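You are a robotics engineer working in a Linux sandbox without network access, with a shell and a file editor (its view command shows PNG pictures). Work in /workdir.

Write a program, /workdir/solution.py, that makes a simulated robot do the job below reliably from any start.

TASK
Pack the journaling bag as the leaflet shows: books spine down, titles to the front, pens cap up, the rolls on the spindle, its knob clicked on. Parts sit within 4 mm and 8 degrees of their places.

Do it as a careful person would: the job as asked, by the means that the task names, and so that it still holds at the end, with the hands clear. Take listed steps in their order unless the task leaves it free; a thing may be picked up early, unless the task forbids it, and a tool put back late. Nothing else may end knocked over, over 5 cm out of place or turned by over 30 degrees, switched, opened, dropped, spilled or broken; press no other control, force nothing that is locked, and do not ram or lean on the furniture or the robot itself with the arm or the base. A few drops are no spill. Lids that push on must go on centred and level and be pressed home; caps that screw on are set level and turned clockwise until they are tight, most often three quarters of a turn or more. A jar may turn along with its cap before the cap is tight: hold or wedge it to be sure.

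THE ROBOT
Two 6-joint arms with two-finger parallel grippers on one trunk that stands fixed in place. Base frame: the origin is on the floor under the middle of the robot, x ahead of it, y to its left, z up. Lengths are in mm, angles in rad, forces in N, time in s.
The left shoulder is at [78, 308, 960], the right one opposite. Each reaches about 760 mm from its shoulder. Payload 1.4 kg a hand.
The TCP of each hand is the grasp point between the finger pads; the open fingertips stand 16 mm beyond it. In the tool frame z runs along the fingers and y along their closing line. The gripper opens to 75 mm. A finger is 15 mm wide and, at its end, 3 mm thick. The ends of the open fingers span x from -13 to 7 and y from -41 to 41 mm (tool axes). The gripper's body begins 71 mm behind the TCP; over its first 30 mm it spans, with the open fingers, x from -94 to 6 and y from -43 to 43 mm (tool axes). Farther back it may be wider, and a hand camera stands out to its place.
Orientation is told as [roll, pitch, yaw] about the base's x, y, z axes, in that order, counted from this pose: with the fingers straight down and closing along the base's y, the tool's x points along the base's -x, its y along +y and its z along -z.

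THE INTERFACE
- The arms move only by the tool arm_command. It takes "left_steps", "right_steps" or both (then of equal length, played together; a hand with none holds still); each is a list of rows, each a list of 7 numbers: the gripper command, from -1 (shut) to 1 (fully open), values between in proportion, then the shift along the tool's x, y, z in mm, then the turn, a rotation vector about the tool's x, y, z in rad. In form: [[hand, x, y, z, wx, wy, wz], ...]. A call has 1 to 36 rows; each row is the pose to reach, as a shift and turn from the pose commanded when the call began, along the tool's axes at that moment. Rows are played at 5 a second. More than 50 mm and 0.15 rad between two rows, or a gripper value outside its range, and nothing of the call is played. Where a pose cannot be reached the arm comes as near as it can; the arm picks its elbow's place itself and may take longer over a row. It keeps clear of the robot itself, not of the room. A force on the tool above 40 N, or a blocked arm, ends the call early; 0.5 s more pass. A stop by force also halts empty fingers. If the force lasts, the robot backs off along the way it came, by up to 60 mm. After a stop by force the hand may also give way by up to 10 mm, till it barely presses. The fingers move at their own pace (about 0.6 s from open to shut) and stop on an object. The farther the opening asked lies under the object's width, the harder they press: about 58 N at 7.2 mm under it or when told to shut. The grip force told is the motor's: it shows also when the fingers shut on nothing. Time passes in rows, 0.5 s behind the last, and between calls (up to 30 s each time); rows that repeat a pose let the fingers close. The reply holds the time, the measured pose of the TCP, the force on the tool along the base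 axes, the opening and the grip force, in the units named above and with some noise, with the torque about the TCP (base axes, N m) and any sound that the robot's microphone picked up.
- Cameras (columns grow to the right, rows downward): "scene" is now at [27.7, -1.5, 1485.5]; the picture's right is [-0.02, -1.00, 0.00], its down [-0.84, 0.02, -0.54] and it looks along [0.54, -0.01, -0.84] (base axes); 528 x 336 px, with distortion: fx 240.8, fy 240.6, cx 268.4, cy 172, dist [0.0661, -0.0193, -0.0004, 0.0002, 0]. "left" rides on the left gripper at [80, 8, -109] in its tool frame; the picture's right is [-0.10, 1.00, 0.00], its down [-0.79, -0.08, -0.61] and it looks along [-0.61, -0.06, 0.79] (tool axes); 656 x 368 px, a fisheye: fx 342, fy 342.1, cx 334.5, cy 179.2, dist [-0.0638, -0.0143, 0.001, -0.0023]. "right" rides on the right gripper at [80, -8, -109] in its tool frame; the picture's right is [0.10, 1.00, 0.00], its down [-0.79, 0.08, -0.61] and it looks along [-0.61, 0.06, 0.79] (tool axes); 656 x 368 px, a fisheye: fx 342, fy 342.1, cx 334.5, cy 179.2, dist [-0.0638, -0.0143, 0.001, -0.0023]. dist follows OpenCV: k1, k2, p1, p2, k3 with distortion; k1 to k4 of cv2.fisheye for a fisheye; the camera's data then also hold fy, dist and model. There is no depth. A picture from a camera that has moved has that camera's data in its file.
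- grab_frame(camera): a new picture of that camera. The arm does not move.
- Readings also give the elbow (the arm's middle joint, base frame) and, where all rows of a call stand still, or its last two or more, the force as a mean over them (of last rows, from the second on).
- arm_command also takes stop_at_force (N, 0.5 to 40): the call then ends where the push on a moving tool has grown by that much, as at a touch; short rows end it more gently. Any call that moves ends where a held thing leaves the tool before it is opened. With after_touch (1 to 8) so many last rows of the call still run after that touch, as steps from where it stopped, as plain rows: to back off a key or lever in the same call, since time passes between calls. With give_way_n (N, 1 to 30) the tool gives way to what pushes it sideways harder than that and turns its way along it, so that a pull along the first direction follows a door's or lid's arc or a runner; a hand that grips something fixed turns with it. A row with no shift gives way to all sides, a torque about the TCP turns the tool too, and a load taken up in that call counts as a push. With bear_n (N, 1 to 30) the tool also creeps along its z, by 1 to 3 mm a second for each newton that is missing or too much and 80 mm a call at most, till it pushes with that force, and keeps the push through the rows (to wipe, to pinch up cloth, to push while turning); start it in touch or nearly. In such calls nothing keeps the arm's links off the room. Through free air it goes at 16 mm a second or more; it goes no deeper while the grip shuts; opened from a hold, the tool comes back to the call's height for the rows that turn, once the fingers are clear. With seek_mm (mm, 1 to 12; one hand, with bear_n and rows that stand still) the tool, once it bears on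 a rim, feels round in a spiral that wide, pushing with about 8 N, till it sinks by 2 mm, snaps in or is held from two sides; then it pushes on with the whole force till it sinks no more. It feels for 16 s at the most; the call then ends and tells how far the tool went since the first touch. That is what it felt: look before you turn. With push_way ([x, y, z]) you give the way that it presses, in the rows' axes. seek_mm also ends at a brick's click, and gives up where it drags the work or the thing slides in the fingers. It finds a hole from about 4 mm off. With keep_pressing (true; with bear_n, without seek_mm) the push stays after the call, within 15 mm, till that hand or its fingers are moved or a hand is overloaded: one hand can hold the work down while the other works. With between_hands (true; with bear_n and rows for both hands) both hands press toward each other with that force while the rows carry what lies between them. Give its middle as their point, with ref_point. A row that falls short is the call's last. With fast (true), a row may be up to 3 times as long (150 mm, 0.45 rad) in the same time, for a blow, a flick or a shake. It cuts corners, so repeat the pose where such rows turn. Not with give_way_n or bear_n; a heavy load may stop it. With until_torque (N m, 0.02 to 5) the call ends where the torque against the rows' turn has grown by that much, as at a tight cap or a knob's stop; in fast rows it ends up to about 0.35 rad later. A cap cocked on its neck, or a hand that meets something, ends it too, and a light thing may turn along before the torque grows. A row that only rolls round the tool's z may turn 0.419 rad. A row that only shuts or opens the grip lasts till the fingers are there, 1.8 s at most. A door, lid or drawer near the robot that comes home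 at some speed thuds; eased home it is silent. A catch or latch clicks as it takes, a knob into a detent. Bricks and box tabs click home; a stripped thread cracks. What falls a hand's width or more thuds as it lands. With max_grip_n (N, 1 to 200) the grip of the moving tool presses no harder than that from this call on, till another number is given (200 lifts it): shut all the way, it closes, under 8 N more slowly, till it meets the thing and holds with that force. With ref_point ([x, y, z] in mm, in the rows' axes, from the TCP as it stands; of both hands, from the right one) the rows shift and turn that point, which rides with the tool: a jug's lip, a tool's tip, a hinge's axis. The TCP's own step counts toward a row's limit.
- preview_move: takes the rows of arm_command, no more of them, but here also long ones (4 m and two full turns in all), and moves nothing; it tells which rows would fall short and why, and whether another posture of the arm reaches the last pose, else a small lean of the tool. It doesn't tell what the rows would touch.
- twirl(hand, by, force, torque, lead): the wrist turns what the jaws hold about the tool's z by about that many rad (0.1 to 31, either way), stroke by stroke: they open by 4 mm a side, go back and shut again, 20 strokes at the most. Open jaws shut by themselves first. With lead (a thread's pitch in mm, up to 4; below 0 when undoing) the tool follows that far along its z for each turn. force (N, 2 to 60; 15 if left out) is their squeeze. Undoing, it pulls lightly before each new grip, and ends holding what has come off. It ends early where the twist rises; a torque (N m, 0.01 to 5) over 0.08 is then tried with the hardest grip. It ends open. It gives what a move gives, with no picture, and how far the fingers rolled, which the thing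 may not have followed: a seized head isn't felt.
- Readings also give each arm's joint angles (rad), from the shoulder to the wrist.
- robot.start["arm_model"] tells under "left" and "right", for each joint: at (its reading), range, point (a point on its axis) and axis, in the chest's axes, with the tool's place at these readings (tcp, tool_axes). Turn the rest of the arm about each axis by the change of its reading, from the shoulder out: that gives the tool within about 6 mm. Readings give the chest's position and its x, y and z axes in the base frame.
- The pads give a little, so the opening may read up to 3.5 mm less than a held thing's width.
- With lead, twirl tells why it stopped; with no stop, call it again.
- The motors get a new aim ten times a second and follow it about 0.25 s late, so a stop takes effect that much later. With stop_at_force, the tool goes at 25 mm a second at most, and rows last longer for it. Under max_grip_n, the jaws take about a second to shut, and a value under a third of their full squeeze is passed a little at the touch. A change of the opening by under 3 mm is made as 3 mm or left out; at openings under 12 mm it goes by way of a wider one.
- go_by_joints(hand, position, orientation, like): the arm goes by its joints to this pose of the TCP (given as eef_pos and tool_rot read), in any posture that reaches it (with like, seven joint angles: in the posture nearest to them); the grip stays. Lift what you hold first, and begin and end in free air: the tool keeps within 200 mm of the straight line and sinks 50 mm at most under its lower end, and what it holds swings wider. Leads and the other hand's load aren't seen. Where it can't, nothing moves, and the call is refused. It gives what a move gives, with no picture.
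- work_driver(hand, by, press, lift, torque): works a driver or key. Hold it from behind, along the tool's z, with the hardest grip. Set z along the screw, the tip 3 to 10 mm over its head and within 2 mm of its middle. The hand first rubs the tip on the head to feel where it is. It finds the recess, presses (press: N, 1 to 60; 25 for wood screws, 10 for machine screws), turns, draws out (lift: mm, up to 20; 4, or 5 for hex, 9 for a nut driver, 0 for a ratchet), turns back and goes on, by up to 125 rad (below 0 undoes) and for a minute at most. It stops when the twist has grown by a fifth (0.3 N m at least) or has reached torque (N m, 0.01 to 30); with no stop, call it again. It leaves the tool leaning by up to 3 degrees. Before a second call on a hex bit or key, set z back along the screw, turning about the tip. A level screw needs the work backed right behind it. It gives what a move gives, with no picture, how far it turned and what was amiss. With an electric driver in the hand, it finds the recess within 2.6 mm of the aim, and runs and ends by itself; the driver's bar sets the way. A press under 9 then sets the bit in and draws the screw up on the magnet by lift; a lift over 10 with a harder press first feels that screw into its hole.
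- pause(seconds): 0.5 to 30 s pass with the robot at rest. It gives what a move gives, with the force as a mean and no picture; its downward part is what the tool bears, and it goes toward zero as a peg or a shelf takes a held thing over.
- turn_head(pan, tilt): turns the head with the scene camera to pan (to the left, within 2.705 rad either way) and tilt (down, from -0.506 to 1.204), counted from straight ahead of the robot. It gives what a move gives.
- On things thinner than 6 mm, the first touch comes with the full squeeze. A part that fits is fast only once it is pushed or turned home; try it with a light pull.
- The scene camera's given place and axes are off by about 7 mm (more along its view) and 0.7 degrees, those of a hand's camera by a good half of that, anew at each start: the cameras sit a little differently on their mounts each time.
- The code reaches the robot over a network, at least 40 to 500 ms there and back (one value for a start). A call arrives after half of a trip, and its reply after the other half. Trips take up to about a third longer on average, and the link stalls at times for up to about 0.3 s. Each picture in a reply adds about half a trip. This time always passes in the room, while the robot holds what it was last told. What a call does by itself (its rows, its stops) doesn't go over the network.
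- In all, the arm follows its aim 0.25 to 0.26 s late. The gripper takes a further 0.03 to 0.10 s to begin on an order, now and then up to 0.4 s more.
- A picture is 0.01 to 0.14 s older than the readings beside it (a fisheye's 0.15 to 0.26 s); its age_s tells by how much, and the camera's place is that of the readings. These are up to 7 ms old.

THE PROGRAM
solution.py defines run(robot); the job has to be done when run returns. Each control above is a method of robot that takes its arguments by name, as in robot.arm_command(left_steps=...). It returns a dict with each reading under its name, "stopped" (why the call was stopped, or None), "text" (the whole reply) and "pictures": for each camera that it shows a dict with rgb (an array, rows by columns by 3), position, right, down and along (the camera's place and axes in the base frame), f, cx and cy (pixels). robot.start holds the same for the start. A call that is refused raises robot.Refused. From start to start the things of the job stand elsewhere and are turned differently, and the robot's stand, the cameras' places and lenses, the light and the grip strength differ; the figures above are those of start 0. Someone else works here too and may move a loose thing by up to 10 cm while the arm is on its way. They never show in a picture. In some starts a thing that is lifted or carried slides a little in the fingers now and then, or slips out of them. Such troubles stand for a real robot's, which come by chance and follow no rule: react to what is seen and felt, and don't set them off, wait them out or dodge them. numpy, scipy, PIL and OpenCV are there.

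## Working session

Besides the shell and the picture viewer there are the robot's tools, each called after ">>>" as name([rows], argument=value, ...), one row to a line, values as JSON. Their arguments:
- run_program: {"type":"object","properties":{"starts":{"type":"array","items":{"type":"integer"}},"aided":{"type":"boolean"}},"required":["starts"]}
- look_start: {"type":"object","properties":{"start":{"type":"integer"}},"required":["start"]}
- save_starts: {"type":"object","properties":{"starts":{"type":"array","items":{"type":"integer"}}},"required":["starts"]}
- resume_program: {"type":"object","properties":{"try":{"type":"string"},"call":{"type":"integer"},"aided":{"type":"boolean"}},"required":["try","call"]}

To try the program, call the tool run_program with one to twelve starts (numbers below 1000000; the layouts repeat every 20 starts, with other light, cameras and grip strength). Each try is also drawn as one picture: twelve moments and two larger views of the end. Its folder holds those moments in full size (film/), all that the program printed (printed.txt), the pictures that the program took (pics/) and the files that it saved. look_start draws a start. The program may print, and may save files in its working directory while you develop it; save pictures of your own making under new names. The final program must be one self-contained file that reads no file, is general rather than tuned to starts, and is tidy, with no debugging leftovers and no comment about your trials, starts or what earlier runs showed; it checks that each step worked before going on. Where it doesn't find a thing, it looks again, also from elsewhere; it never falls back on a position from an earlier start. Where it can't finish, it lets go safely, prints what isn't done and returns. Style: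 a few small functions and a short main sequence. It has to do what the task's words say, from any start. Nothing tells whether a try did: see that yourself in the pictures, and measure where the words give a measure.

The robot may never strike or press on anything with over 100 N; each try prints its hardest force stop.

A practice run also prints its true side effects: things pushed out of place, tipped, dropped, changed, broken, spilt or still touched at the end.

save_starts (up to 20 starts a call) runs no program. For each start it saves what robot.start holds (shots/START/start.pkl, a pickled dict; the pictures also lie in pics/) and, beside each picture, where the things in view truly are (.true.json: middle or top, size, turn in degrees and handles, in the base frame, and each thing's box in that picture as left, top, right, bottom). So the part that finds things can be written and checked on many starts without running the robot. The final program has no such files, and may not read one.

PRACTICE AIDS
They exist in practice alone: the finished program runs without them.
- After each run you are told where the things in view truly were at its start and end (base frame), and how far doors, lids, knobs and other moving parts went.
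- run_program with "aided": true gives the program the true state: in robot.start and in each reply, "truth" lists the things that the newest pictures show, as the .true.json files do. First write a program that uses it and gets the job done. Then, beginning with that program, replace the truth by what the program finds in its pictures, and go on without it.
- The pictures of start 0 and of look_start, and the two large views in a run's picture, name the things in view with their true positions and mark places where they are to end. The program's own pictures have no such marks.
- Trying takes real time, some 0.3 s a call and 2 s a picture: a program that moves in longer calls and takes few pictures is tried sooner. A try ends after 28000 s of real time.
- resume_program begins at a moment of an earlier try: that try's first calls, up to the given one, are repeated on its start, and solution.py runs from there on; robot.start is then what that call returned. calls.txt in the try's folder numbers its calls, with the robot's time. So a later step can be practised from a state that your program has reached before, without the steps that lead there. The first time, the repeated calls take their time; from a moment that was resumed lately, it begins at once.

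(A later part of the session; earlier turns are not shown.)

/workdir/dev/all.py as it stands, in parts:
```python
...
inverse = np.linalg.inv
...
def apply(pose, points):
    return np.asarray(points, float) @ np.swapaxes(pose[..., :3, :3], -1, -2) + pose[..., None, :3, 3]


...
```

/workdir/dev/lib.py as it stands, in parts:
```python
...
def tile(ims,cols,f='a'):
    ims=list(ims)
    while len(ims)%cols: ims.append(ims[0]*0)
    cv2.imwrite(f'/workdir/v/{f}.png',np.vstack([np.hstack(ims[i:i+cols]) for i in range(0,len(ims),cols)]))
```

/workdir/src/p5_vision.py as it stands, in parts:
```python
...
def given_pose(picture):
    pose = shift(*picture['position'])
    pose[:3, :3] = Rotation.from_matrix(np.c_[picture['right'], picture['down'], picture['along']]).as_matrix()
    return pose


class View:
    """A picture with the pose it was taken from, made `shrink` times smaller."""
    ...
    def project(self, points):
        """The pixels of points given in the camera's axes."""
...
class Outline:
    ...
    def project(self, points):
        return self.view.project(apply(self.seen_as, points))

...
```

```bash
cd /workdir; cat src/p3_things.py src/p4_belief.py
```

```text
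# ---------------------------------------------------------------- what the things look like

TABLE_COLOUR = np.array([98.0, 71.0, 59.0])
WHITE, CREAM, WOOD, LEATHER = (215, 212, 208), (205, 198, 170), (185, 138, 85), (160, 128, 92)
FELT, CANVAS, SHADE, STEEL = (118, 126, 114), (190, 188, 180), (30, 32, 28), (66, 68, 74)
DECK_Z, RIM_Z, FLOOR_Z = 56.0, 85.0, 10.0
STAND_Z = 38.0
SPINDLE = (85.2, 33.3)
# Cuts through a finger: z, x of its far edge, y of its inner and outer face.
FINGER = [(16, -6, 0.3, 3.3), (-9, -25, 0.3, 7.4), (-50, -64, 3.6, 24), (-63, -64, 4.6, 24)]

# name: length, thickness, height, colour, y of its slot in the bag, y of its slot in the rack
BOOKS = {'ticket album': (125, 10, 80, (140, 105, 165), 1.4, -57), 'pocket diary': (140, 12, 92, (205, 115, 65), 18.8, -19),
         'sketchbook': (148, 14, 105, (45, 120, 120), 38.1, 19), 'travel journal': (160, 16, 120, (100, 75, 65), 59.4, 57)}
ROLLS = {'teal roll': (35, 135, 130), 'cream roll': (205, 195, 155), 'black roll': (45, 43, 43)}
# name: colour, place in the block; in the bag they stand in this order from the left
PENS = {'red pen': ((185, 45, 48), (0, 23)), 'orange pen': ((200, 105, 35), (-52, 69)), 'green pen': ((65, 150, 75), (52, -23)),
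        'blue pen': ((35, 75, 175), (0, 69)), 'purple pen': ((120, 65, 165), (52, 23))}
PEN_HOLES = [(-108.0 + 30 * i, -25.7) for i in range(5)]


def bag_shape():
    holes = [box(length + 3, width + 2, FLOOR_Z, DECK_Z + 0.01, -43, y) for length, width, _, _, y, _ in BOOKS.values()]
    holes += [drum(13.8, FLOOR_Z, DECK_Z + 0.01, *at) for at in PEN_HOLES]
    holes += [drum(21.6, FLOOR_Z, DECK_Z + 0.01, 103.5, -18.8)]
    holes += [box(length, width, FLOOR_Z, DECK_Z + 0.01, x, y) for length, width, x, y in (
        (27.7, 5.4, 53.7, -25.7), (24, 14, -98, -51.6), (32, 18, -38, -51.6), (20, 20, 23.8, -51.6), (38, 19, 87.6, -51.6))]
    rim = [apply(shift(x, y, RIM_Z) @ spin(axis, np.pi / 2), drum(5, -half, half))
           for x, y, axis, half in ((0, -73, 1, 130), (0, 73, 1, 130), (-131.5, 0, 0, 71), (131.5, 0, 0, 71))]
    return Shape(Solid(box(265.5, 147, 0, RIM_Z), CANVAS, Solid(box(261, 144, 3, RIM_Z + 0.01), CANVAS)),
                 Solid(box(261, 144, 3, DECK_Z), FELT, *[Solid(hole, SHADE) for hole in holes]),
                 *[Solid(rod, LEATHER) for rod in rim],
                 Solid(hull(drum(26.6, DECK_Z, 99, *SPINDLE), drum(22, 99, 102, *SPINDLE)), (215, 170, 115)),
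                 Solid(drum(7.5, 102, 111, *SPINDLE), (215, 170, 115)),
                 Solid(box(44, 0.6, 41, 67, 0, -73.8), (125, 62, 32)))


def rack_shape():
    slots = [Solid(box(length + 3, width + 2, 6, STAND_Z + 0.01, 0, y), (50, 38, 25)) for length, width, _, _, _, y in BOOKS.values()]
    return Shape(Solid(box(180, 152, 0, STAND_Z), WOOD, *slots))


def block_shape():
    pockets = [drum(14.5, 6, STAND_Z + 0.01, *at) for _, at in PENS.values()] + [drum(22, 18, STAND_Z + 0.01, 0, -23)]
    pockets += [box(length, width, 18, STAND_Z + 0.01, x, y) for length, width, x, y in (
        (28, 6, -52, 23), (24, 14, -52, -69), (32, 18, -52, -23), (20, 20, 0, -69), (38, 19, 52, -69))]
    return Shape(Solid(box(160, 175, 0, STAND_Z), WOOD, *[Solid(pocket, (70, 55, 40)) for pocket in pockets]))


def book_shape(length, width, height, colour):
    covers = [Solid(box(length, 1.5, 0, height, 0, side * (width - 1.5) / 2), colour) for side in (-1, 1)]
    return Shape(*covers, Solid(box(length, width - 3, 0, 2), colour),
                 Solid(box(length - 4, width - 3, 2, height - 1.5), CREAM),
                 Solid(box(length, 0.3, height - 15, height - 10, 0, -width / 2), (55, 52, 50)),
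                 Solid(box(22, 0.3, height * 0.2, height * 0.76, -length * 0.22, -width / 2), CREAM))


def roll_shape(colour):
    return Shape(Solid(drum(41, 0, 15), colour, Solid(drum(33, -0.01, 15.01), CREAM)),
                 Solid(drum(33, 0, 15), CREAM, Solid(drum(30, -0.01, 15.01), (130, 125, 112))))


def pen_shape(colour):
    return Shape(Solid(drum(11.8, 0, 88), WHITE), Solid(drum(12, 66, 70), colour),
                 Solid(hull(drum(12.7, 88, 133), drum(9.5, 133, 135)), colour))


def gripper_shape(side, opening):
    """The fingers and the palm in the tool's axes; side is 1 for the right hand."""
    solids = [Solid(box(100, 100, -101, -70, -44), STEEL), Solid(box(86, 59, -70, -63, -37, -side * (opening / 2 - 5.5)), STEEL)]
    for way in (-1, 1):
        cuts = [[(x, way * (y + opening / 2), z) for x in (6, far) for y in faces] for z, far, *faces in FINGER]
        solids += [Solid(hull(lower, upper), STEEL) for lower, upper in zip(cuts, cuts[1:])]
    return Shape(*solids)


def part_shapes():
    shapes = {name: book_shape(*book[:4]) for name, book in BOOKS.items()}
    shapes.update({name: roll_shape(colour) for name, colour in ROLLS.items()})
    shapes.update({name: pen_shape(colour) for name, (colour, _) in PENS.items()})
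    return shapes | {
        'knob': Shape(Solid(drum(37, 0, 3.5), (100, 68, 48)), Solid(drum(17.5, 3.5, 18), (108, 66, 42))),
        'paste stick': Shape(Solid(drum(19, 0, 61), (70, 130, 60)), Solid(hull(drum(20, 61, 84), drum(18, 84, 85)), WHITE)),
        'eraser': Shape(Solid(box(21.6, 11.6, 0, 42), (35, 70, 140)), Solid(box(20.4, 10.8, 42, 60), WHITE)),
        'correction roller': Shape(Solid(box(29, 15, 0, 51), (205, 165, 25)),
                                   Solid(hull(box(25, 11.5, 51, 52), box(8, 11.5, 71, 72)), WHITE)),
        'peg stamp': Shape(Solid(box(18, 18, 0, 60), (205, 160, 105)), Solid(drum(12, 60, 60.6), (135, 50, 42))),
        'ink pad': Shape(Solid(box(35.4, 16.4, 0, 54), (185, 48, 42)), Solid(box(26, 16.8, 23, 46), WHITE)),
        'ruler': Shape(Solid(box(25.6, 3.6, 0, 150), (215, 200, 150)))}


def homes():
    """Where the parts that come in the rack or the block stand in it."""
    places = {name: ('rack', shift(0, book[5], 6)) for name, book in BOOKS.items()}
    places.update({name: ('block', shift(*at, 6)) for name, (_, at) in PENS.items()})
    return places | {'ruler': ('block', shift(-52, 23, 6)), 'paste stick': ('block', shift(0, -23, 18)),
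                     'eraser': ('block', shift(-52, -69, 18))}


# ---------------------------------------------------------------- what is known, and how well

def sigmas(along, up, tip, turn):
    """Standard deviations of a pose: sideways, upward, tipping and turning."""
    return np.array([along, along, up, tip, tip, turn], float)


class Belief:
    """A Kalman filter over the errors of all nodes: arms, cameras and things."""

    def __init__(self):
        self.cov, self.nodes = np.zeros((0, 0)), []

    def enrol(self, node, spread):
        count = len(self.cov)
        self.cov = np.pad(self.cov, (0, len(spread)))
        self.nodes.append(node)
        slots = np.arange(count, count + len(spread))
        self.fade(slots, spread)
        return slots

    def fade(self, slots, spread, keep=0.0):
        """Keep only a share of what is known of some numbers."""
        self.cov[slots] *= keep
        self.cov[:, slots] *= keep
        self.loosen(slots, np.sqrt(1 - keep ** 2) * np.asarray(spread))

    def loosen(self, slots, spread):
        self.cov[slots, slots] += np.square(spread)

    def spread_of(self, slope):
        return slope @ self.cov @ slope.T

    def fuse(self, slope, info, pull, final=True):
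        """Take in a measurement of `slope @ errors`, given as information matrix and vector.
        One that isn't final only moves the estimates."""
        link = self.cov @ slope.T
        gain = link @ inverse(np.eye(len(info)) + info @ slope @ link)
        if final:
            self.cov -= gain @ info @ link.T
            self.cov = (self.cov + self.cov.T) / 2
        for node in self.nodes:
            node.absorb(gain[node.slots] @ pull)


class Node:
    """A frame with an uncertain pose on its carrier, or in the room where it has none."""

    def __init__(self, belief, local, spread, carrier=None):
        self.belief, self.local, self.carrier = belief, local, carrier
        self.slots = belief.enrol(self, spread)

    @property
    def pose(self):
        return self.local if self.carrier is None else self.carrier.pose @ self.local

    def slope(self):
        """How the pose, in its own axes, depends on the belief's errors."""
        slope = np.zeros((6, len(self.belief.cov)))
        slope[:, self.slots] = np.eye(6)
        return slope if self.carrier is None else slope + adjoint(inverse(self.local)) @ self.carrier.slope()

    def slope_from(self, other):
        return self.slope() - adjoint(inverse(self.pose) @ other.pose) @ other.slope()

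    def absorb(self, step):
        self.local = self.local @ pose_of(step)

    def put(self, local, spread, carrier=None):
        self.local, self.carrier = local, carrier
        self.belief.fade(self.slots, spread)


class Thing(Node):
    """A node with a shape; its origin lies under its middle, with x along its length and y to its back."""

    def __init__(self, belief, name, shape):
        super().__init__(belief, np.eye(4), np.zeros(6))
        self.name, self.shape, self.found = name, shape, False

    def put(self, local, spread, carrier=None):
        super().put(local, spread, carrier)
        self.found = True


class ArmModel:
    """Where a tool truly is for its joint readings. The unknowns are joint offsets, the base's
    place, sag under gravity, play in the first joint and a small rest that changes along the way."""
    WANDER = np.array([0.5, 0.5, 0.5, 0.003, 0.003, 0.003])
    SPREAD = np.r_[[0.035] * 6, 4, 4, 4, 0.02, 0.02, 0.01, [0.015] * 4, 0.002, WANDER]

    def __init__(self, belief, side):
        self.belief, self.side = belief, side
        self.errors = np.zeros(len(self.SPREAD))
        self.errors[16] = -0.0027
        self.slots = belief.enrol(self, self.SPREAD)
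        self.joints, self.swing, self.pose = None, 0.0, None

    def true_pose(self, joints, errors=None):
        errors = self.errors if errors is None else errors
        shoulder, elbow, wrist, tool = link_frames(self.side, joints)
        hand = apply(tool, [(-44, 0, -100)])[..., 0, :]
        outward = spin(2, self.side * joints[..., 0])[..., :3, :2]
        out = [np.einsum('...i,...ij->...j', p - arm_base(self.side)[:3, 3], outward)
               for p in (elbow[..., :3, 3], wrist[..., :3, 3], hand)]
        levers = np.stack([out[0][..., 0] + out[2][..., 0], out[2][..., 0] - out[0][..., 0],
                           out[2][..., 0] - out[1][..., 0], out[2][..., 1]], -1) / (700, 400, 200, 200)
        bent = joints + errors[..., :6]
        bent[..., 1:5] += levers * errors[..., 12:16]
        bent[..., 0] += self.swing * errors[..., 16]
        base = arm_base(self.side)
        return base @ pose_of(errors[..., 6:12]) @ inverse(base) @ forward(self.side, bent) @ pose_of(errors[..., 17:])

    def joints_for(self, pose):
        """The joint readings at which the tool truly has this pose."""
        aim = pose
        for _ in range(4):
            joints = backward(self.side, aim)
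            aim = forward(self.side, joints) @ inverse(self.true_pose(joints)) @ pose
        return backward(self.side, aim)

    def read(self, reading):
        joints = backward(self.side, reading)
        if self.joints is not None:
            way = np.linalg.norm(step_of(inverse(forward(self.side, self.joints)) @ reading) * (1, 1, 1, 200, 200, 200))
            keep = np.exp(-max(way - 0.3, 0) / 150)
            self.errors[17:] *= keep
            self.belief.fade(self.slots[17:], self.WANDER, keep)
            self.swing = np.clip(self.swing + (joints[0] - self.joints[0]) / 0.0027, -1, 1)
        self.joints, self.pose = joints, self.true_pose(joints)

    def slope(self):
        nudges = np.diag(self.SPREAD * 1e-3)
        slope = np.zeros((6, len(self.belief.cov)))
        slope[:, self.slots] = step_of(inverse(self.pose) @ self.true_pose(self.joints, self.errors + nudges)).T / nudges.diagonal()
        return slope

    def absorb(self, step):
        self.errors += step
        self.pose = self.true_pose(self.joints)
```

```bash
cd /workdir; cat src/p5_vision.py; cat dev/lib.py
```

```text
# ---------------------------------------------------------------- fitting outlines to pictures

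TONE_AXES = np.array([[0.3, 1.8, 0.9], [0.5, -1.8, 0.9], [0.2, 0.0, -1.8]], np.float32)
MODEL_ERROR = np.diag(np.square([0.12, 0.12, 0.25, 0.002, 0.002, 0.001]))
RANDOM = np.random.default_rng(0)


def tone(rgb):
    """Brightness and two colour differences; their contrasts don't depend on exposure or colour cast."""
    return np.log(np.asarray(rgb, np.float32) + 12) @ TONE_AXES


def lookup(image, pixels):
    pixels = pixels.astype(np.float32)
    rows = pixels.reshape(-1, pixels.shape[-2], 2)
    values = [cv2.remap(image, rows[i:i + 30000], None, cv2.INTER_LINEAR, borderMode=cv2.BORDER_REPLICATE)
              for i in range(0, len(rows), 30000)]
    return np.concatenate(values).reshape(pixels.shape[:-1] + image.shape[2:])


def given_pose(picture):
    pose = shift(*picture['position'])
    pose[:3, :3] = Rotation.from_matrix(np.c_[picture['right'], picture['down'], picture['along']]).as_matrix()
    return pose


class View:
    """A picture with the pose it was taken from, made `shrink` times smaller."""

    def __init__(self, picture, pose, shrink=1):
        self.picture, self.pose, self.lens = picture, pose, np.array(picture['dist'], float)
        self.fisheye = picture['model'] == 'fisheye'
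        self.focal = np.array([picture['f'], picture['fy']]) / shrink
        self.middle = (np.array([picture['cx'], picture['cy']]) + 0.5) / shrink - 0.5
        rgb = cv2.resize(np.asarray(picture['rgb'], np.float32), None, fx=1 / shrink, fy=1 / shrink, interpolation=cv2.INTER_AREA)
        self.size = np.array(rgb.shape[1::-1])
        self.rgb = cv2.GaussianBlur(rgb, (0, 0), 0.6)
        self.tones, self.soft_tones = tone(self.rgb), cv2.GaussianBlur(tone(rgb), (0, 0), 1.1)

    def project(self, points):
        """The pixels of points given in the camera's axes."""
        across, k = np.linalg.norm(points[..., :2], axis=-1, keepdims=True) + 1e-9, self.lens
        angle = np.arctan2(across, points[..., 2:])
        if self.fisheye:
            radius = angle * np.polyval([k[3], k[2], k[1], k[0], 1], np.minimum(angle, 1.2) ** 2)
        else:
            radius = np.tan(np.minimum(angle, 1.2))
            radius = radius * np.polyval([k[4], k[1], k[0], 1], np.minimum(radius, 1.8) ** 2)
        return points[..., :2] / across * radius * self.focal + self.middle

    def depth_map(self, scene):
        """How far the nearest of the scene's shapes is at and round each pixel."""
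        angles = np.linspace(0, 1.05, 50)
        radii = (self.project(np.c_[np.sin(angles), 0 * angles, np.cos(angles)]) - self.middle)[:, 0] / self.focal[0]
        grid = np.stack(np.meshgrid(*[(np.arange(n) + 0.5) * size / n - 0.5 for n, size in zip((164, 92), self.size)]), -1)
        grid = (grid.reshape(-1, 2) - self.middle) / self.focal
        angle = np.interp(np.linalg.norm(grid, axis=1), radii, angles)[:, None]
        rays = np.c_[unit(grid) * np.sin(angle), np.cos(angle)] @ self.pose[:3, :3].T
        depth, colour = cast(scene, self.pose[:3, 3], rays)
        depth = np.where((colour == TABLE_COLOUR).all(1), 3000, depth).reshape(92, 164).astype(np.float32)
        return cv2.resize(cv2.erode(depth, np.ones((3, 3))), tuple(self.size), interpolation=cv2.INTER_NEAREST)

    def shows(self, pixels, border=3):
        inside = ((pixels > border) & (pixels < self.size - 1 - border)).all(-1)
        return inside & (np.linalg.norm((pixels - self.middle) / self.focal, axis=-1) < (0.93 if self.fisheye else 2))


def dot(a, b):
    return np.einsum('...i,...i', a, b)


def agreement(inner, outer, own, expected):
    """From 0 to 1: how much the tones on both sides of an edge show the contrast expected there,
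    or at least the thing's own tone against some other background."""
    seen, due = inner - outer, dot(expected, expected)
    power = dot(seen, seen)
    contrast = np.exp(-(power + due - 2 * dot(seen, expected)) / (0.15 + 0.9 * due))
    leeway = 1 / (np.float32([0.7, 0.1, 0.1]) + np.float32([0, 0.25, 0.25]) * dot(own[..., 1:], own[..., 1:])[..., None])
    colour = np.exp(-dot((inner - own) ** 2, leeway)) - np.exp(-dot((outer - own) ** 2, leeway))
    return power / (power + 0.003 + 0.03 * np.minimum(due, 1)) * np.maximum(contrast, 0.8 * colour)


class Outline:
    """The edges that a shape should show in a view, with the contrast expected across each."""

    def __init__(self, view, shape, pose, scene=(), most=500):
        self.view, self.seen_as = view, inverse(view.pose) @ pose
        eye = inverse(self.seen_as)[:3, 3]
        points, runs = np.swapaxes(shape.contours(eye), 0, 1)
        pixels = self.project(points)
        along = self.project(points + runs) - pixels
        length = np.linalg.norm(along, axis=1) * view.shows(pixels)
        gap = max(2.5, length.sum() / most / 2)
        picked = np.diff(np.floor(np.cumsum(length) / gap), prepend=0) > 0
        points, runs, pixels, along = points[picked], runs[picked], pixels[picked], along[picked]
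        normals = unit(along[:, ::-1] * (1, -1))
        aside = unit(np.cross(points - eye, runs))
        aside *= 1.5 / (((self.project(points + aside) - pixels) * normals).sum(1, keepdims=True) + 1e-9)
        sights = apply(pose, np.vstack([points, points + aside, points - aside])) - view.pose[:3, 3]
        depth, colour = cast([(shape, pose), *scene], view.pose[:3, 3], unit(sights))
        depth, tones = depth.reshape(3, -1), tone(colour).reshape(3, -1, 3)
        inward = np.where(depth[1] < depth[2], 1, -1).astype(np.float32)[:, None]
        own, expected = np.where(inward > 0, tones[1], tones[2]), (tones[1] - tones[2]) * inward
        distance, normals = np.linalg.norm(points - eye, axis=1), normals * inward
        strength = np.linalg.norm(expected, axis=1)
        kept = (depth[0] > distance - 1) & (depth.min(0) > distance - 40) & (strength > 0.08)
        self.points, self.pixels, self.normals, self.expected = points[kept], pixels[kept], normals[kept], expected[kept]
        self.own, self.distance, self.weights = own[kept], distance[kept], np.tanh(strength[kept] / 0.4) * gap / 2.5
        self.length = self.weights.sum() * 2.5
        lens = np.stack([self.project(self.points + 0.1 * axis) - self.pixels for axis in np.eye(3)], -1) / 0.1
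        self.slopes = np.concatenate([lens, -lens @ skew(self.points)], -1)     # pixels per step of the pose

    def project(self, points):
        return self.view.project(apply(self.seen_as, points))

    def moved(self, steps):
        return self.pixels.astype(np.float32) + np.tensordot(steps, self.slopes, (1, 2)).astype(np.float32)

    def rate(self, steps):
        """How well the picture bears out each edge after each of some steps of the pose."""
        pixels, aside = self.moved(steps), 1.7 * self.normals.astype(np.float32)
        inner, outer = lookup(self.view.soft_tones, pixels + aside), lookup(self.view.soft_tones, pixels - aside)
        return agreement(inner, outer, self.own, self.expected)

    def match(self, step, reach):
        """How far the picture's edges lie from the outline after a step, and how like it they are."""
        along = np.arange(-reach - 1.5, reach + 1.6, 0.5)
        strips = self.moved(step[None])[0, :, None] + self.normals[:, None] * along[:, None]
        tones, rgb = lookup(self.view.tones, strips), lookup(self.view.rgb, strips)
        like = agreement(tones[:, 6:], tones[:, :-6], self.own[:, None], self.expected[:, None])
        rise = np.linalg.norm(rgb[:, 2:] - rgb[:, :-2], axis=-1)
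        before, peak, after = rise[:, 1:-3], rise[:, 2:-2], rise[:, 3:-1]
        like = like * ((peak >= before) & (peak > after))
        best = np.arange(len(like)), (like * np.sqrt(peak) * np.exp(-(along[3:-3] / reach) ** 2)).argmax(1)
        fraction = (before - after)[best] / np.minimum((before + after - 2 * peak)[best], -1e-6)
        return along[3:-3][best[1]] + 0.25 * np.clip(fraction, -1, 1), like[best]


def align(view, shape, pose, spread, scene):
    """The step of the pose, within its covariance, after which the outline fits best."""
    values, vectors = np.linalg.eigh(spread)
    root, best = vectors * np.sqrt(np.maximum(values, 0)), np.zeros(6)
    for scale in (1.4, 0.5, 0.2, 0.08):
        outline = Outline(view, shape, pose @ pose_of(root @ best), scene, most=200)
        if len(outline.weights) < 8:
            break
        effect = np.einsum('nij,ni->nj', outline.slopes, outline.normals) @ root * scale
        pixels = np.linalg.svd(effect, compute_uv=False) / np.sqrt(len(effect))
        if pixels[0] < 0.6:
            break
        tries = RANDOM.normal(size=(int(min(60 * np.prod(1 + pixels), 6000)), 6)) * scale
        tries[0] = 0
        fit = outline.rate(tries @ root.T) @ outline.weights / outline.weights.sum()
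        best = best + tries[(fit - 0.003 * np.square(best + tries).sum(1)).argmax()]
    return root @ best


@dataclass
class Fit:
    """An outline's fit: the step to the pose seen, what the picture tells of that step, the share
    of the outline that was found, and the outline's length in pixels."""
    step: np.ndarray
    info: np.ndarray
    pull: np.ndarray
    quality: float
    length: float


def fit_outline(view, shape, pose, spread, scene):
    start = align(view, shape, pose, spread, scene)
    outline = Outline(view, shape, pose @ pose_of(start), scene)
    if len(outline.weights) < 8:
        return Fit(start, np.zeros((6, 6)), np.zeros(6), 0.0, 0.0)
    effect, step = np.einsum('nij,ni->nj', outline.slopes, outline.normals), np.zeros(6)
    for reach in (3.0, 2.0, 1.5, 1.5):
        offsets, like = outline.match(step, reach)
        offsets = offsets + effect @ step
        for _ in range(3):
            miss = offsets - effect @ step
            weights = like / (1 + (miss / (0.3 * reach)) ** 2) / 0.6 ** 2
            info = effect.T * weights @ effect
            pull = effect.T * weights @ offsets + info @ start
            step = spread @ np.linalg.solve(np.eye(6) + info @ spread, pull) - start
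    quality = like * np.exp(-miss ** 2) @ outline.weights / outline.weights.sum()
    damping = inverse(np.eye(6) + info @ MODEL_ERROR)
    return Fit(start + step, damping @ info, damping @ pull, quality, outline.length)


def search(view, shape, scene, region, turns, cell):
    """The best poses of a shape that stands on the table within a region (x from, to, y from, to),
    as a list of score and pose; what the scene hides is left out."""
    rows, columns = np.indices(view.size[::-1])
    hidden = view.depth_map(scene) * view.shows(np.stack([columns, rows], -1))
    found = []
    for x, y in itertools.product(np.arange(region[0] + cell / 2, region[1] + cell / 2, cell),
                                  np.arange(region[2] + cell / 2, region[3] + cell / 2, cell)):
        middle = apply(inverse(view.pose), [(x, y, TABLE_Z)])
        if not view.shows(view.project(middle))[0]:
            continue
        ticks = np.linspace(-cell / 2, cell / 2, int(cell * view.focal[0] / np.linalg.norm(middle) / 2) + 2)
        shifts = np.stack(np.meshgrid(ticks, ticks, [0.0]), -1).reshape(-1, 3)
        for yaw in turns:
            outline = Outline(view, shape, on_table(x, y, yaw), most=80)
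            if len(outline.weights) >= 8:
                steps = np.c_[shifts @ spin(2, yaw)[:3, :3], 0 * shifts]
                weights = (lookup(hidden, outline.moved(steps)) > outline.distance - 10) * outline.weights
                scores = (outline.rate(steps) * weights).sum(1) / (weights.sum(1) + 0.3 * outline.weights.sum() + 4)
                found.append((scores.max(), on_table(x, y, yaw) @ pose_of(steps[scores.argmax()])))
    return sorted(found, key=lambda entry: -entry[0])
import glob,pickle,json,time,sys
exec(compile(''.join(open(f).read() for f in sorted(glob.glob('/workdir/src/p[0-9]*.py'))),'/workdir/dev/all.py','exec'))
open('/workdir/dev/all.py','w').write(''.join(open(f).read() for f in sorted(glob.glob('/workdir/src/p[0-9]*.py'))))
np.set_printoptions(suppress=True,linewidth=170,precision=2)
def truth(s):
    T=[]
    for f in glob.glob(f'/workdir/shots/{s}/pics/*.true.json'):
        L=json.load(open(f))['things']
        if len(L)>len(T): T=L
    return T
def overlay(view,outs,s=2,crop=None,gain=1):
    im=cv2.resize(np.clip(view.picture['rgb'][...,::-1]*float(gain),0,255).astype(np.uint8),None,fx=s,fy=s,interpolation=cv2.INTER_CUBIC)
    k=im.shape[1]/view.size[0]
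    for o in outs:
        if len(o.pixels)==0: continue
        d,l=o.match(np.zeros(6),2.)
        for p,a,b in zip(o.pixels,d,l):
            c=(0,255,0) if b>.3 and abs(a)<.7 else (0,255,255) if b>.3 else (0,0,255)
            cv2.circle(im,tuple(((p+.5)*k-.5).round().astype(int)),0 if s<2 else 1,c,-1)
    if crop is not None:
        (x,y),w=crop; im=cv2.getRectSubPix(im,(int(w*s),int(w*s)),(float(x*s),float(y*s)))
    return im[::-1,::-1] if view.fisheye else im
def tile(ims,cols,f='a'):
    ims=list(ims)
    while len(ims)%cols: ims.append(ims[0]*0)
    cv2.imwrite(f'/workdir/v/{f}.png',np.vstack([np.hstack(ims[i:i+cols]) for i in range(0,len(ims),cols)]))
```

```bash
cd /workdir; cat dev/replay0.py; cat dev/t.py; cat solution.py
```

```text
from lib import *
def read_pose(st,h):
    p=shift(*st[h+'_eef_pos']); p[:3,:3]=Rotation.from_euler('xyz',st[h+'_tool_rot']).as_matrix(); return p@DOWN
SH={'bag':bag_shape(),'rack':rack_shape(),'block':block_shape()}
for n,b in BOOKS.items(): SH[n]=book_shape(*b[:4])
for n,b in PENS.items(): SH[n]=pen_shape(b[0])
for n,b in ROLLS.items(): SH[n]=roll_shape(b)
for n,b in OTHERS.items(): SH[n]=b()
TN=['bag',*BOOKS,*PENS,'ruler','paste stick','eraser','correction roller','peg stamp','ink pad']
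ZL=1
def replay(run,s,last,seeds={},verbose=True,order=None,use=None):
    L=pickle.load(open(f'/workdir/runs/{run}/log.pkl','rb'))['log'][:last]
    B=Belief(); A={};C={};M={}
    for h,side in(('left',-1),('right',1)):
        l=[l for l in L if l['h']==h][0]; M[h]=inverse(read_pose(l['st'],h))@given_pose(l['pic'])
        A[h]=ArmModel(B,side); A[h].read(read_pose(L[0]['st'],h)); C[h]=Node(B,M[h],[2,2,4,.005,.005,.005],A[h])
    T={n:Thing(B,n,SH[n]) for n in SH}; tr=dict(zip(TN,truth(s)))
    P={n:shift(*t['centre'][:2],t['foot_top_z'][0])@spin(2,np.radians(t['yaw'])) for n,t in tr.items()}
    for n in TN: T[n].put(P[n],sigmas(.6,.3,.002 if P[n][2,3]==750 else .02,.008))
    T['rack'].put(P['pocket diary']@shift(0,19,-6),sigmas(2,.3,.002,.008)); T['block'].put(P['red pen']@shift(0,-23,-6),sigmas(2,.3,.002,.008))
    out=[]; done={}
    for n in('bag','rack','block'): B.loosen(T[n].slots[2:3],[ZL])
    if s==5:
        for i,Tco in pickle.load(open('bag.pkl','rb'))[1].items():
            h=L[i]['h']; A[h].read(given_pose(L[i]['pic'])@inverse(M[h])); I=np.diag(np.array([1,1,2,.01,.01,.005])**-2.)
            B.fuse(T['bag'].slope_from(C[h]),I,I@step_of(inverse(T['bag'].pose)@C[h].pose@Tco@shift(z=54-DECK_Z)))
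    for i in order or range(len(L)):
        l=L[i]
        h=l['h']; A[h].read(given_pose(l['pic'])@inverse(M[h])); w=l['st'][h+'_gripper_width']; v=View(l['pic'],C[h].pose); rec=[]
        for n,(j,u,z) in seeds.items():
            if j==i:
                import base0; r=C[h].pose[:3,:3]@base0.rays(l['pic'],[655-u[0],367-u[1]])[0]; o=C[h].pose[:3,3]; p=o+r*(750+z-o[2])/r[2]
                T[n].put(on_table(p[0],p[1],0),sigmas(4,.3,.002,.0))
        G=gripper_shape(A[h].side,w); hand=lambda:[(G,A[h].pose)]
        t0=time.time()
        if w>70:
            H=adjoint(np.eye(4))@(-C[h].slope_from(A[h])); H=-adjoint(C[h].local)@C[h].slope_from(A[h])
            f=fit_outline(v,G,A[h].pose,H@B.cov@H.T,[]); rec.append(('hand',f,f.quality>.3))
            if f.quality>.3 and h not in done: B.fuse(H,f.info,f.pull); done[h]=1
        for n,t in T.items():
            if not t.found: continue
            v.pose=C[h].pose; H=t.slope_from(C[h]); sc=hand()+[(u.shape,u.pose) for u in T.values() if u is not t and u.found]
            f=fit_outline(v,t.shape,t.pose,H@B.cov@H.T,sc)
            if f.length>60:
                ok=f.quality>(.25 if n in('rack','block') else .2 if n in seeds else .3) and (use is None or n in use)
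                if ok: B.fuse(H,f.info,f.pull)
                rec.append((n,f,ok))
        v.pose=C[h].pose
        out.append(dict(i=i,view=v,hand=hand(),tool=A[h].pose,w=w,h=h,poses={n:t.pose for n,t in T.items() if t.found},rec=rec))
        if verbose: print(i,h[0],f'{time.time()-t0:.1f}s',' '.join(f'{n.split()[0][:4]}:{f.quality:.2f}' for n,f,ok in rec))
    return out,T,A,C
def outs(o,names=None):
    sc={n:(SH[n],p) for n,p in o['poses'].items()}
    return [Outline(o['view'],*sc[n],o['hand']+[x for k,x in sc.items() if k!=n],2000) for n in names or sc]
S13={'knob':(26,(221,278),3),'cream roll':(26,(381,287),15),'black roll':(24,(275,282),15),'teal roll':(24,(354,207),15)}
from lib import *
P=part_shapes(); SH={'bag':bag_shape(),'rack':rack_shape(),'block':block_shape()}
for k in('rack','block'): SH[k]=Shape(*SH[k].solids,*[s.moved(p) for n,(c,p) in homes().items() if c==k for s in P[n].solids])
for s in map(int,sys.argv[1:]):
    d=pickle.load(open(f'../shots/{s}/start.pkl','rb')); p=d['pictures']['scene']; v=View(p,given_pose(p)); v2=View(p,given_pose(p),2); tr=truth(s)
    G=lambda t:on_table(*t['centre'][:2],np.radians(t['yaw'])); true={'bag':G(tr[0]),'rack':G(tr[2])@shift(0,19),'block':G(tr[5])@shift(0,-23)}
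    for n in SH:
        t0=time.time(); F=search(v2,SH[n],[],(200,800,-600,600),np.radians(np.arange(0,360,12)),300); t1=time.time()
        R=[]
        for sc,pose in F[:12]:
            f=fit_outline(v,SH[n],pose,np.diag(np.square([12,12,7,.012,.012,.1])),[]); e=step_of(inverse(true[n])@pose@pose_of(f.step)); R.append((f.quality,sc,np.linalg.norm(e[:2])<30 and abs(e[5])<.1,len(R)))
        g=[r for r in R if r[2]]; b=[r for r in R if not r[2]]
        print(s,n,f'{t1-t0:.0f}+{time.time()-t1:.0f}s','good',np.array(max(g)) if g else None,'bad',np.array(max(b)) if b else None,end=' | ')
    print()
import numpy as np, cv2, time, pickle
from scipy.spatial.transform import Rotation as Rot
R0=np.diag([-1.,1,-1])
def rpy(r): return Rot.from_euler('xyz',r).as_matrix()@R0
def rv(v): return Rot.from_rotvec(v).as_matrix()
def lg(R): return Rot.from_matrix(R).as_rotvec()
class Bot:
    def __init__(s,robot):
        s.r=robot; s.st=robot.start; s.g={'left':1.,'right':1.}
        s.cmd={h:s.pose(h) for h in s.g}
    def pose(s,h): return np.array(s.st[h+'_eef_pos'],float), rpy(s.st[h+'_tool_rot'])
    def go(s,h,p,R,g=None,step=40.,**kw):
        if g is not None: s.g[h]=g
        p=np.array(p,float)
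        p0,Q=s.cmd[h]
        d=Q.T@(p-p0); w=lg(Q.T@R)
        n=int(max(1,np.ceil(np.linalg.norm(d)/step),np.ceil(np.linalg.norm(w)/0.12)))
        rows=[[s.g[h],*(d*(i+1)/n),*(w*(i+1)/n)] for i in range(n)]
        rows+= [rows[-1]]*2
        s.st=s.r.arm_command(**{h+'_steps':[[float(x) for x in r] for r in rows]},**kw)
        s.cmd[h]=(p,R)
        q,M=s.pose(h)
        print(h,'go',p.round(1),'err',(q-p).round(1),np.degrees(lg(M@R.T)).round(1),s.st['stopped'],'F',s.st[h+'_force'],list(s.st.get('pictures',{})))
        return s.st
    def grab(s,c):
        s.st2=s.r.grab_frame(camera=c); return s.st2
class Kin:
    def __init__(s,m,chest):
        k=[0,1,3,4,5,6]
        s.at=np.array(m['at'])[k]; s.rng=np.array(m['range'])[k]
        s.pt=np.array(m['point'],float)[k]+chest; ax=np.array(m['axis'],float)[k]; s.ax=ax/np.linalg.norm(ax,axis=1)[:,None]
        s.tcp=np.array(m['tcp'])+chest; u,_,v=np.linalg.svd(np.array(m['tool_axes']).T); s.R=u@v
    def fk(s,q):
        R=np.eye(3); t=np.zeros(3); P=[];A=[]
        for i in range(6):
            P.append(R@s.pt[i]+t); A.append(R@s.ax[i])
            M=cv2.Rodrigues(s.ax[i]*(q[i]-s.at[i]))[0]
            t=t+R@(s.pt[i]-M@s.pt[i]); R=R@M
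        return R@s.tcp+t,R@s.R,np.array(P),np.array(A)
    def ik(s,p,R,q=None):
        q=np.array(s.at if q is None else q,float)
        for it in range(60):
            a,M,P,A=s.fk(q)
            e=np.r_[p-a,300*cv2.Rodrigues(R@M.T)[0].ravel()]
            if np.linalg.norm(e)<0.05: break
            J=np.vstack([np.cross(A,a-P).T,300*A.T])
            dq=np.linalg.solve(J.T@J+25*np.eye(6),J.T@e)
            q=q+dq*min(1,0.4/np.abs(dq).max())
        return q,np.linalg.norm(e),np.minimum(q-s.rng[:,0],s.rng[:,1]-q)
def cam_R(p): return np.array([p['right'],p['down'],p['along']],float).T
def rays(p,uv):
    uv=np.asarray(uv,float).reshape(-1,1,2)
    K=np.array([[p['f'],0,p['cx']],[0,p['fy'],p['cy']],[0,0,1.]]); D=np.array(p['dist'],float)
    n=cv2.fisheye.undistortPoints(uv,K,D) if p['model']=='fisheye' else cv2.undistortPoints(uv,K,D)
    n=n.reshape(-1,2); r=np.c_[n,np.ones(len(n))]
    return r/np.linalg.norm(r,axis=1)[:,None]
def on_plane(p,uv,z):
    r=rays(p,uv)@cam_R(p).T; o=np.array(p['position'])
    return o+r*((z-o[2])/r[:,2])[:,None]
def look_pose(h,eye,target,up=(0,0,1)):
    sg=1 if h=='left' else -1
    C=np.array([[-0.10*sg,1,0],[-0.79,-0.08*sg,-0.61],[-0.61,-0.06*sg,0.79]]).T
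    u,_,v=np.linalg.svd(C); C=u@v
    a=np.array(target,float)-eye; a/=np.linalg.norm(a)
    d=np.array(up,float)-a*(a@up); d/=np.linalg.norm(d)
    R=np.array([np.cross(d,a),d,a]).T@C.T
    return np.array(eye)-R@np.array([80,8*sg,-109]),R
J6=[0,1,3,4,5,6]
class Bot2(Bot):
    def __init__(s,robot):
        super().__init__(robot)
        s.K={h:Kin(robot.start['arm_model'][h],np.array(robot.start['chest position'])) for h in s.g}
        s.log=[]; s.model=robot.start['arm_model']
    def q(s,h): return np.array(s.st[h+'_joint angles'])[J6]
    def reach(s,h,p,yaw,lean=0.,margin=0.06):
        p=np.array(p,float); d=p[:2]-[60,300 if h=='left' else -300]; d/=np.linalg.norm(d)
        while lean<1.2:
            R=rv(np.array([d[1],-d[0],0])*lean)@rpy([0,0,yaw])
            q,e,m=s.K[h].ik(p,R,[0,.5,1.4,1.1,1.57,0])
            if e<1 and m.min()>margin and q[2]>0.35: return p,R
            lean+=0.03
        raise ValueError(p)
    def goj(s,h,p,R,g=None):
        if g is not None: s.g[h]=g
        K=s.K[h]; p0,Q=s.cmd[h]
        q0,_,_=K.ik(p0,Q,s.q(h)); q1,e,m=K.ik(p,R,q0)
        if e>1 or m.min()<0: print('UNREACH',p,m.round(2)); return
        n=int(max(2,np.ceil(np.linalg.norm(p-p0)/35),np.ceil(np.abs(q1-q0).max()/0.1),np.ceil(np.linalg.norm(lg(Q.T@R))/0.1)))
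        rows=[]
        for i in range(n):
            a,M,_,_=K.fk(q0+(q1-q0)*(i+1)/n); rows.append([s.g[h],*(Q.T@(a-p0)),*lg(Q.T@M)])
        rows+=[rows[-1]]*2
        s.st=s.r.arm_command(**{h+'_steps':[[float(x) for x in r] for r in rows]})
        s.cmd[h]=(p,R); s.qc=q1
        if s.st['stopped'] or 'reach' in s.st['text']: print(s.st['text'])
    def shot(s,h,tag=''):
        s.st=s.r.pause(seconds=0.5)
        pic=s.r.grab_frame(camera=h)['pictures'][h]
        s.log.append(dict(h=h,tag=tag,pic=pic,st={k:v for k,v in s.st.items() if k not in('pictures',)},cmd=s.cmd.get(h)))
    def save(s):
        pickle.dump(dict(log=s.log,model=s.model),open('log.pkl','wb'))
def T4(R,p):
    T=np.eye(4); T[:3,:3]=R; T[:3,3]=p; return T
def orth(R):
    u,_,v=np.linalg.svd(R); return u@v
def cam_T(p): return T4(orth(cam_R(p)),p['position'])
def Rz(a): return rv([0,0,a])
def proj(p,X):
    "camera-frame points to pixels"
    X=np.asarray(X,float); x,y,z=X[...,0],X[...,1],X[...,2]; k=p['dist']
    if p['model']=='fisheye':
        r=np.hypot(x,y)+1e-9; t=np.arctan2(r,z); t2=t*t
        s=t*(1+t2*(k[0]+t2*(k[1]+t2*(k[2]+t2*k[3]))))/r
        a,b=x*s,y*s
    else:
        z=np.maximum(z,1e-3); x,y=x/z,y/z; r2=x*x+y*y; s=1+r2*(k[0]+r2*(k[1]+r2*k[4]))
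        a=x*s+2*k[2]*x*y+k[3]*(r2+2*x*x); b=y*s+k[2]*(r2+2*y*y)+2*k[3]*x*y
    return np.stack([p['f']*a+p['cx'],p['fy']*b+p['cy']],-1)
def ap(T,X): return np.asarray(X,float)@T[:3,:3].T+T[:3,3]
inv=np.linalg.inv
def rect(p,Tco,xr,yr,z,s=4):
    xs=np.arange(xr[0],xr[1],1/s); ys=np.arange(yr[1],yr[0],-1/s)
    X,Y=np.meshgrid(xs,ys); uv=proj(p,ap(Tco,np.stack([X,Y,X*0+z],-1))).astype(np.float32)
    return cv2.remap(p['rgb'],uv[...,0],uv[...,1],cv2.INTER_CUBIC)
def grid(im,xr,yr,s,d=10):
    im=im.copy()
    for x in range(int(np.ceil(xr[0]/d))*d,xr[1],d):
        u=int((x-xr[0])*s); cv2.line(im,(u,0),(u,8),(255,255,0))
        if x%(2*d)==0: cv2.putText(im,str(x),(u-10,20),0,0.4,(255,255,0))
    for y in range(int(np.ceil(yr[0]/d))*d,yr[1],d):
        v=int((yr[1]-y)*s); cv2.line(im,(0,v),(8,v),(255,255,0))
        if y%(2*d)==0: cv2.putText(im,str(y),(10,v+4),0,0.4,(255,255,0))
    return im
def save(f,im): cv2.imwrite('/workdir/v/'+f+'.png',np.ascontiguousarray(im[...,::-1]))
def run(robot):
    b=Bot2(robot)
    T={t['name']:t for t in robot.start['truth']}
    def look(h,p,yaw,lean=0.,tag='',g=None):
        try: b.goj(h,*b.reach(h,p,yaw,lean),g); b.shot(h,tag)
        except ValueError: print('skip',p)
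    look('left',[250,450,980],0,0,'park')
    look('right',[350,-200,980],0,0,'up')
    for n,z in [('correction roller',855),('peg stamp',850),('small ink pad',870)]:
        c=np.array(T[n]['centre']); 
        az=np.arctan2(c[1]+300,c[0]-60)
        for yaw in az+np.array([-1.5,-0.5,0.5,1.5]):
            b.goj('right',*b.reach('right',[c[0],c[1],950],yaw))
            if n!='small ink pad' or 1: look('right',[c[0],c[1],z],yaw,0,n)
            b.goj('right',*b.reach('right',[c[0],c[1],950],yaw))
    for p,yaw in [([400,-330,940],0),([450,-330,945],0),([440,-330,945],1.3),([450,-300,945],-1.2)]: look('right',p,yaw,0,'block')
    for g in (1,.5,0,-.5,-.8,-1): look('right',[300,-700+200,980],0,0,'fingers',g)
    for p,yaw in [([400,400,900],0),([400,400,830],0),([330,400,830],0),([380,420,830],1.2),([380,210,930],0),([330,210,900],0),([410,210,920],-1.5),([410,210,920],1.5),([410,160,920],-1.5)]: look('left',p,yaw,0,'left')
    for g in (1,.5,0,-.5,-.8,-1): look('left',[400,100,940],0,0,'fingers',g)
    b.goj('left',np.array([400,160,990.]),rpy([0,0,0]),1)
    b.goj('right',np.array([380,-130,1030.]),rpy([0.75,0,0])@rv([0,0,0])*1 if 0 else rpy([0,-0.8,1.57]),1); b.shot('right','other'); b.shot('left','other')
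    b.goj('left',np.array([400,160,990.]),rpy([0,0,-1.57]),1); b.shot('right','other')
    b.goj('left',np.array([400,160,990.]),rpy([0,0,1.1]),1); b.shot('right','other')
    b.save()
```

View /workdir/start0/pics/000_scene.png

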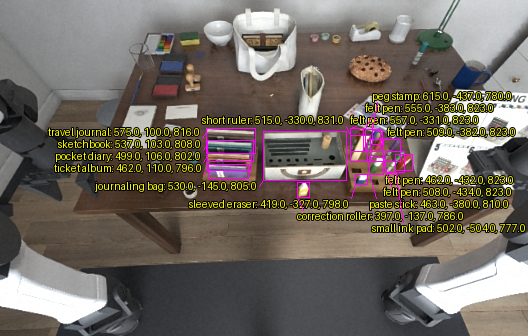

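```bash
cd /workdir; cat dev/feas2.py dev/shapefit.py; ls runs/008_start13 runs/008_start13/pics | head -30; ls shots/0 shots/0/pics
```

```text
from feas import *
def marg(side,T):
    tool=inverse(arm_base(side))@T
    q=backward(side,T); m=np.minimum(q-LO+.06,HI+.06-q); m[...,2]=q[...,2]-.24
    return m
for s in [0,1,4,7,8,10,15,18]:
    T=truth(s); b=T[0]; B=on_table(*b['centre'][:2],np.radians(b['yaw']))
    for t in T[1:]:
        n=t['name']; L,W,Hh=t['size']
        if n not in('travel journal','sketchbook','short ruler'): continue
        P=shift(*t['centre'][:2],t['foot_top_z'][1])@spin(2,np.radians(t['yaw'])); G=B@shift(*H[n],10+Hh)
        res=[]
        for side in(1,-1):
          for yaw in(0,180):
            good=[]
            for tilt in range(-90,91,10):
                us=np.array([-L/2+15,0,L/2-15])
                g=shift(us,0,-15 if L>100 else -35)@spin(2,np.radians(yaw))@spin(1,-np.radians(tilt))@DOWN
                m=np.min([marg(side,X@g) for X in(P,shift(z=40)@P,G,shift(z=55)@G)],0)
                m[:,2]-=.2; m=m.min(-1)
                if m.max()>0.03: good.append(f'{tilt}:{m.max():.2f}')
            if good: res.append(f"{'R' if side>0 else 'L'}{yaw} "+' '.join(good))
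        print(s,n[:8],t['centre'][:2],' | '.join(res))
from replay0 import *
_init=Solid.__init__
def _keep(self,corners,*a): _init(self,corners,*a); self.raw=np.array(corners,float)
Solid.__init__=_keep
def allsolids(sh): return list(sh.solids)+[h for s in sh.solids for h in s.holes]
def displacement(build,p):
    "shape and, per edge sample, d point / d params"
    sh=build(**p); S=allsolids(sh); D=[]
    dC=[[t.raw-s.raw for s,t in zip(S,allsolids(build(**{**p,k:p[k]+.05})))] for k in p]; P=[]
    for j,s in enumerate(S):
        rel=s.raw[None]-s.edges[:,None,0]; t=unit(s.edges[:,1])[:,None]; al=(rel*t).sum(-1); on=np.linalg.norm(rel-al[...,None]*t,axis=-1)<1e-3
        a=np.where(on,al,1e9).argmin(1); b=np.where(on,al,-1e9).argmax(1); r=np.arange(len(a)); u=(-al[r,a]/(al[r,b]-al[r,a]))[:,None,None]
        d=np.stack([c[j] for c in dC],-1)/.05; D.append(d[a]*(1-u)+d[b]*u); P.append(s.edges[:,0])
    return sh,np.vstack(D),cKDTree(np.vstack(P))
def refit(builds,p0,obs,reaches=(5,4,3,2,2,1.5),free=(.4,.4,.5,.003,.003,.003),prior=3.,gfree=None):
    "obs: groups; a group is a list of (key,view,pose,scene) that share one small step, in the frame `anchor`"
    p=dict(p0); n=len(p); steps=np.zeros((len(obs),6))
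    for reach in reaches:
        M={k:displacement(b,p) for k,b in builds.items()}; x=np.array([p[k]-p0[k] for k in p])
        Hs=np.eye(n)/prior**2; g=-x/prior**2; keep=[]; Q=[]
        for v,(anchor,group) in enumerate(obs):
            A=[];J=[];d=[];l=[]
            for key,view,pose,scene in group:
                sh,D,tree=M[key]; an=anchor(view); pose2=an@pose_of(steps[v])@inverse(an)@pose
                o=Outline(view,sh,pose2,scene,1500)
                if len(o.pixels)<10: continue
                dd,ll=o.match(np.zeros(6),reach); j=np.einsum('nij,ni->nj',o.slopes,o.normals)
                A.append(np.einsum('ni,nik->nk',j[:,:3],D[tree.query(o.points)[1]])); J.append(j@adjoint(inverse(pose)@an)); d.append(dd); l.append(ll)
            if not A: keep.append(None); continue
            A,J,d,l=np.vstack(A),np.vstack(J),np.concatenate(d),np.concatenate(l)
            w=l/(1+(d/(.4*reach))**2); Q.append(np.mean(l*np.exp(-d*d)))
            D=J.T*w@J+np.diag(np.array(free)**-2.); e=J.T*w@d-steps[v]/np.square(free); Cc=A.T*w@J
            Hs+=A.T*w@A-Cc@np.linalg.solve(D,Cc.T); g+=A.T*w@d-Cc@np.linalg.solve(D,e); keep.append((D,e,Cc))
        x=np.linalg.solve(Hs,g); p={k:p[k]+dx for k,dx in zip(p,x)}
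        for v,k in enumerate(keep):
            if k: steps[v]+=np.linalg.solve(k[0],k[1]-k[2].T@x)
    sd=np.sqrt(np.diag(inverse(Hs)))
    print(' q %.2f n %d '%(np.mean(Q),len(Q)),', '.join(f"{k}={p[k]:.1f}{'?' if s>.5 else ''}" for k,s in zip(p,sd)))
    return p,steps
def observations(o,name,minlen=60,key=0):
    return [(lambda v,p=x['poses'][name]:p,[(key,x['view'],x['poses'][name],x['hand']+[(SH[k],p) for k,p in x['poses'].items() if k!=name])]) for x in o if any(n==name and f.length>minlen for n,f,_ in x['rec'])]
runs/008_start13:
calls.txt
film
film.png
log.pkl
pics
printed.txt
solution.py

runs/008_start13/pics:
000_left.json
000_left.png
000_right.json
000_right.png
000_scene.json
000_scene.png
003_left.json
003_left.png
007_right.json
007_right.png
012_right.json
012_right.png
018_right.json
018_right.png
025_right.json
025_right.png
031_right.json
031_right.png
038_right.json
038_right.png
shots/0:
pics
start.pkl

shots/0/pics:
000_left.json
000_left.png
000_left.true.json
000_right.json
000_right.png
000_right.true.json
000_scene.json
000_scene.png
000_scene.true.json
```

```bash
cd /workdir/dev; cat > t.py <<'E'
from lib import *
ims=[]
for s in range(20):
    d=pickle.load(open(f'../shots/{s}/start.pkl','rb')); p=d['pictures']['scene']; v=View(p,given_pose(p))
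    X,Y=np.meshgrid(np.arange(950,150,-3.2),np.arange(750,-750,-3.2),indexing='ij')
    uv=v.project(apply(inverse(v.pose),np.stack([X,Y,X*0+750],-1)))
    im=cv2.remap(p['rgb'][...,::-1].copy(),uv.astype(np.float32),None,cv2.INTER_CUBIC); cv2.putText(im,str(s),(5,20),0,.7,(0,255,255),2); ims.append(im)
tile(ims,4)
E
python t.py; cat lm.py
```

```text
import sys,pickle,cv2,numpy as np
# lm.py run cols scale idx... : montage from log.pkl
L=pickle.load(open(sys.argv[1]+'/log.pkl','rb'))['log']; cols,sc=int(sys.argv[2]),float(sys.argv[3])
ims=[]
for i in map(int,sys.argv[4:]):
    im=L[i]['pic']['rgb'][::-1,::-1,::-1]
    im=cv2.resize(im,None,fx=sc,fy=sc,interpolation=cv2.INTER_CUBIC if sc>1 else cv2.INTER_AREA)
    cv2.putText(im,str(i),(4,16),0,0.55,(0,255,255),1); ims.append(im)
while len(ims)%cols: ims.append(ims[0]*0)
cv2.imwrite('/workdir/v/a.png',np.vstack([np.hstack(ims[i:i+cols]) for i in range(0,len(ims),cols)]))
```

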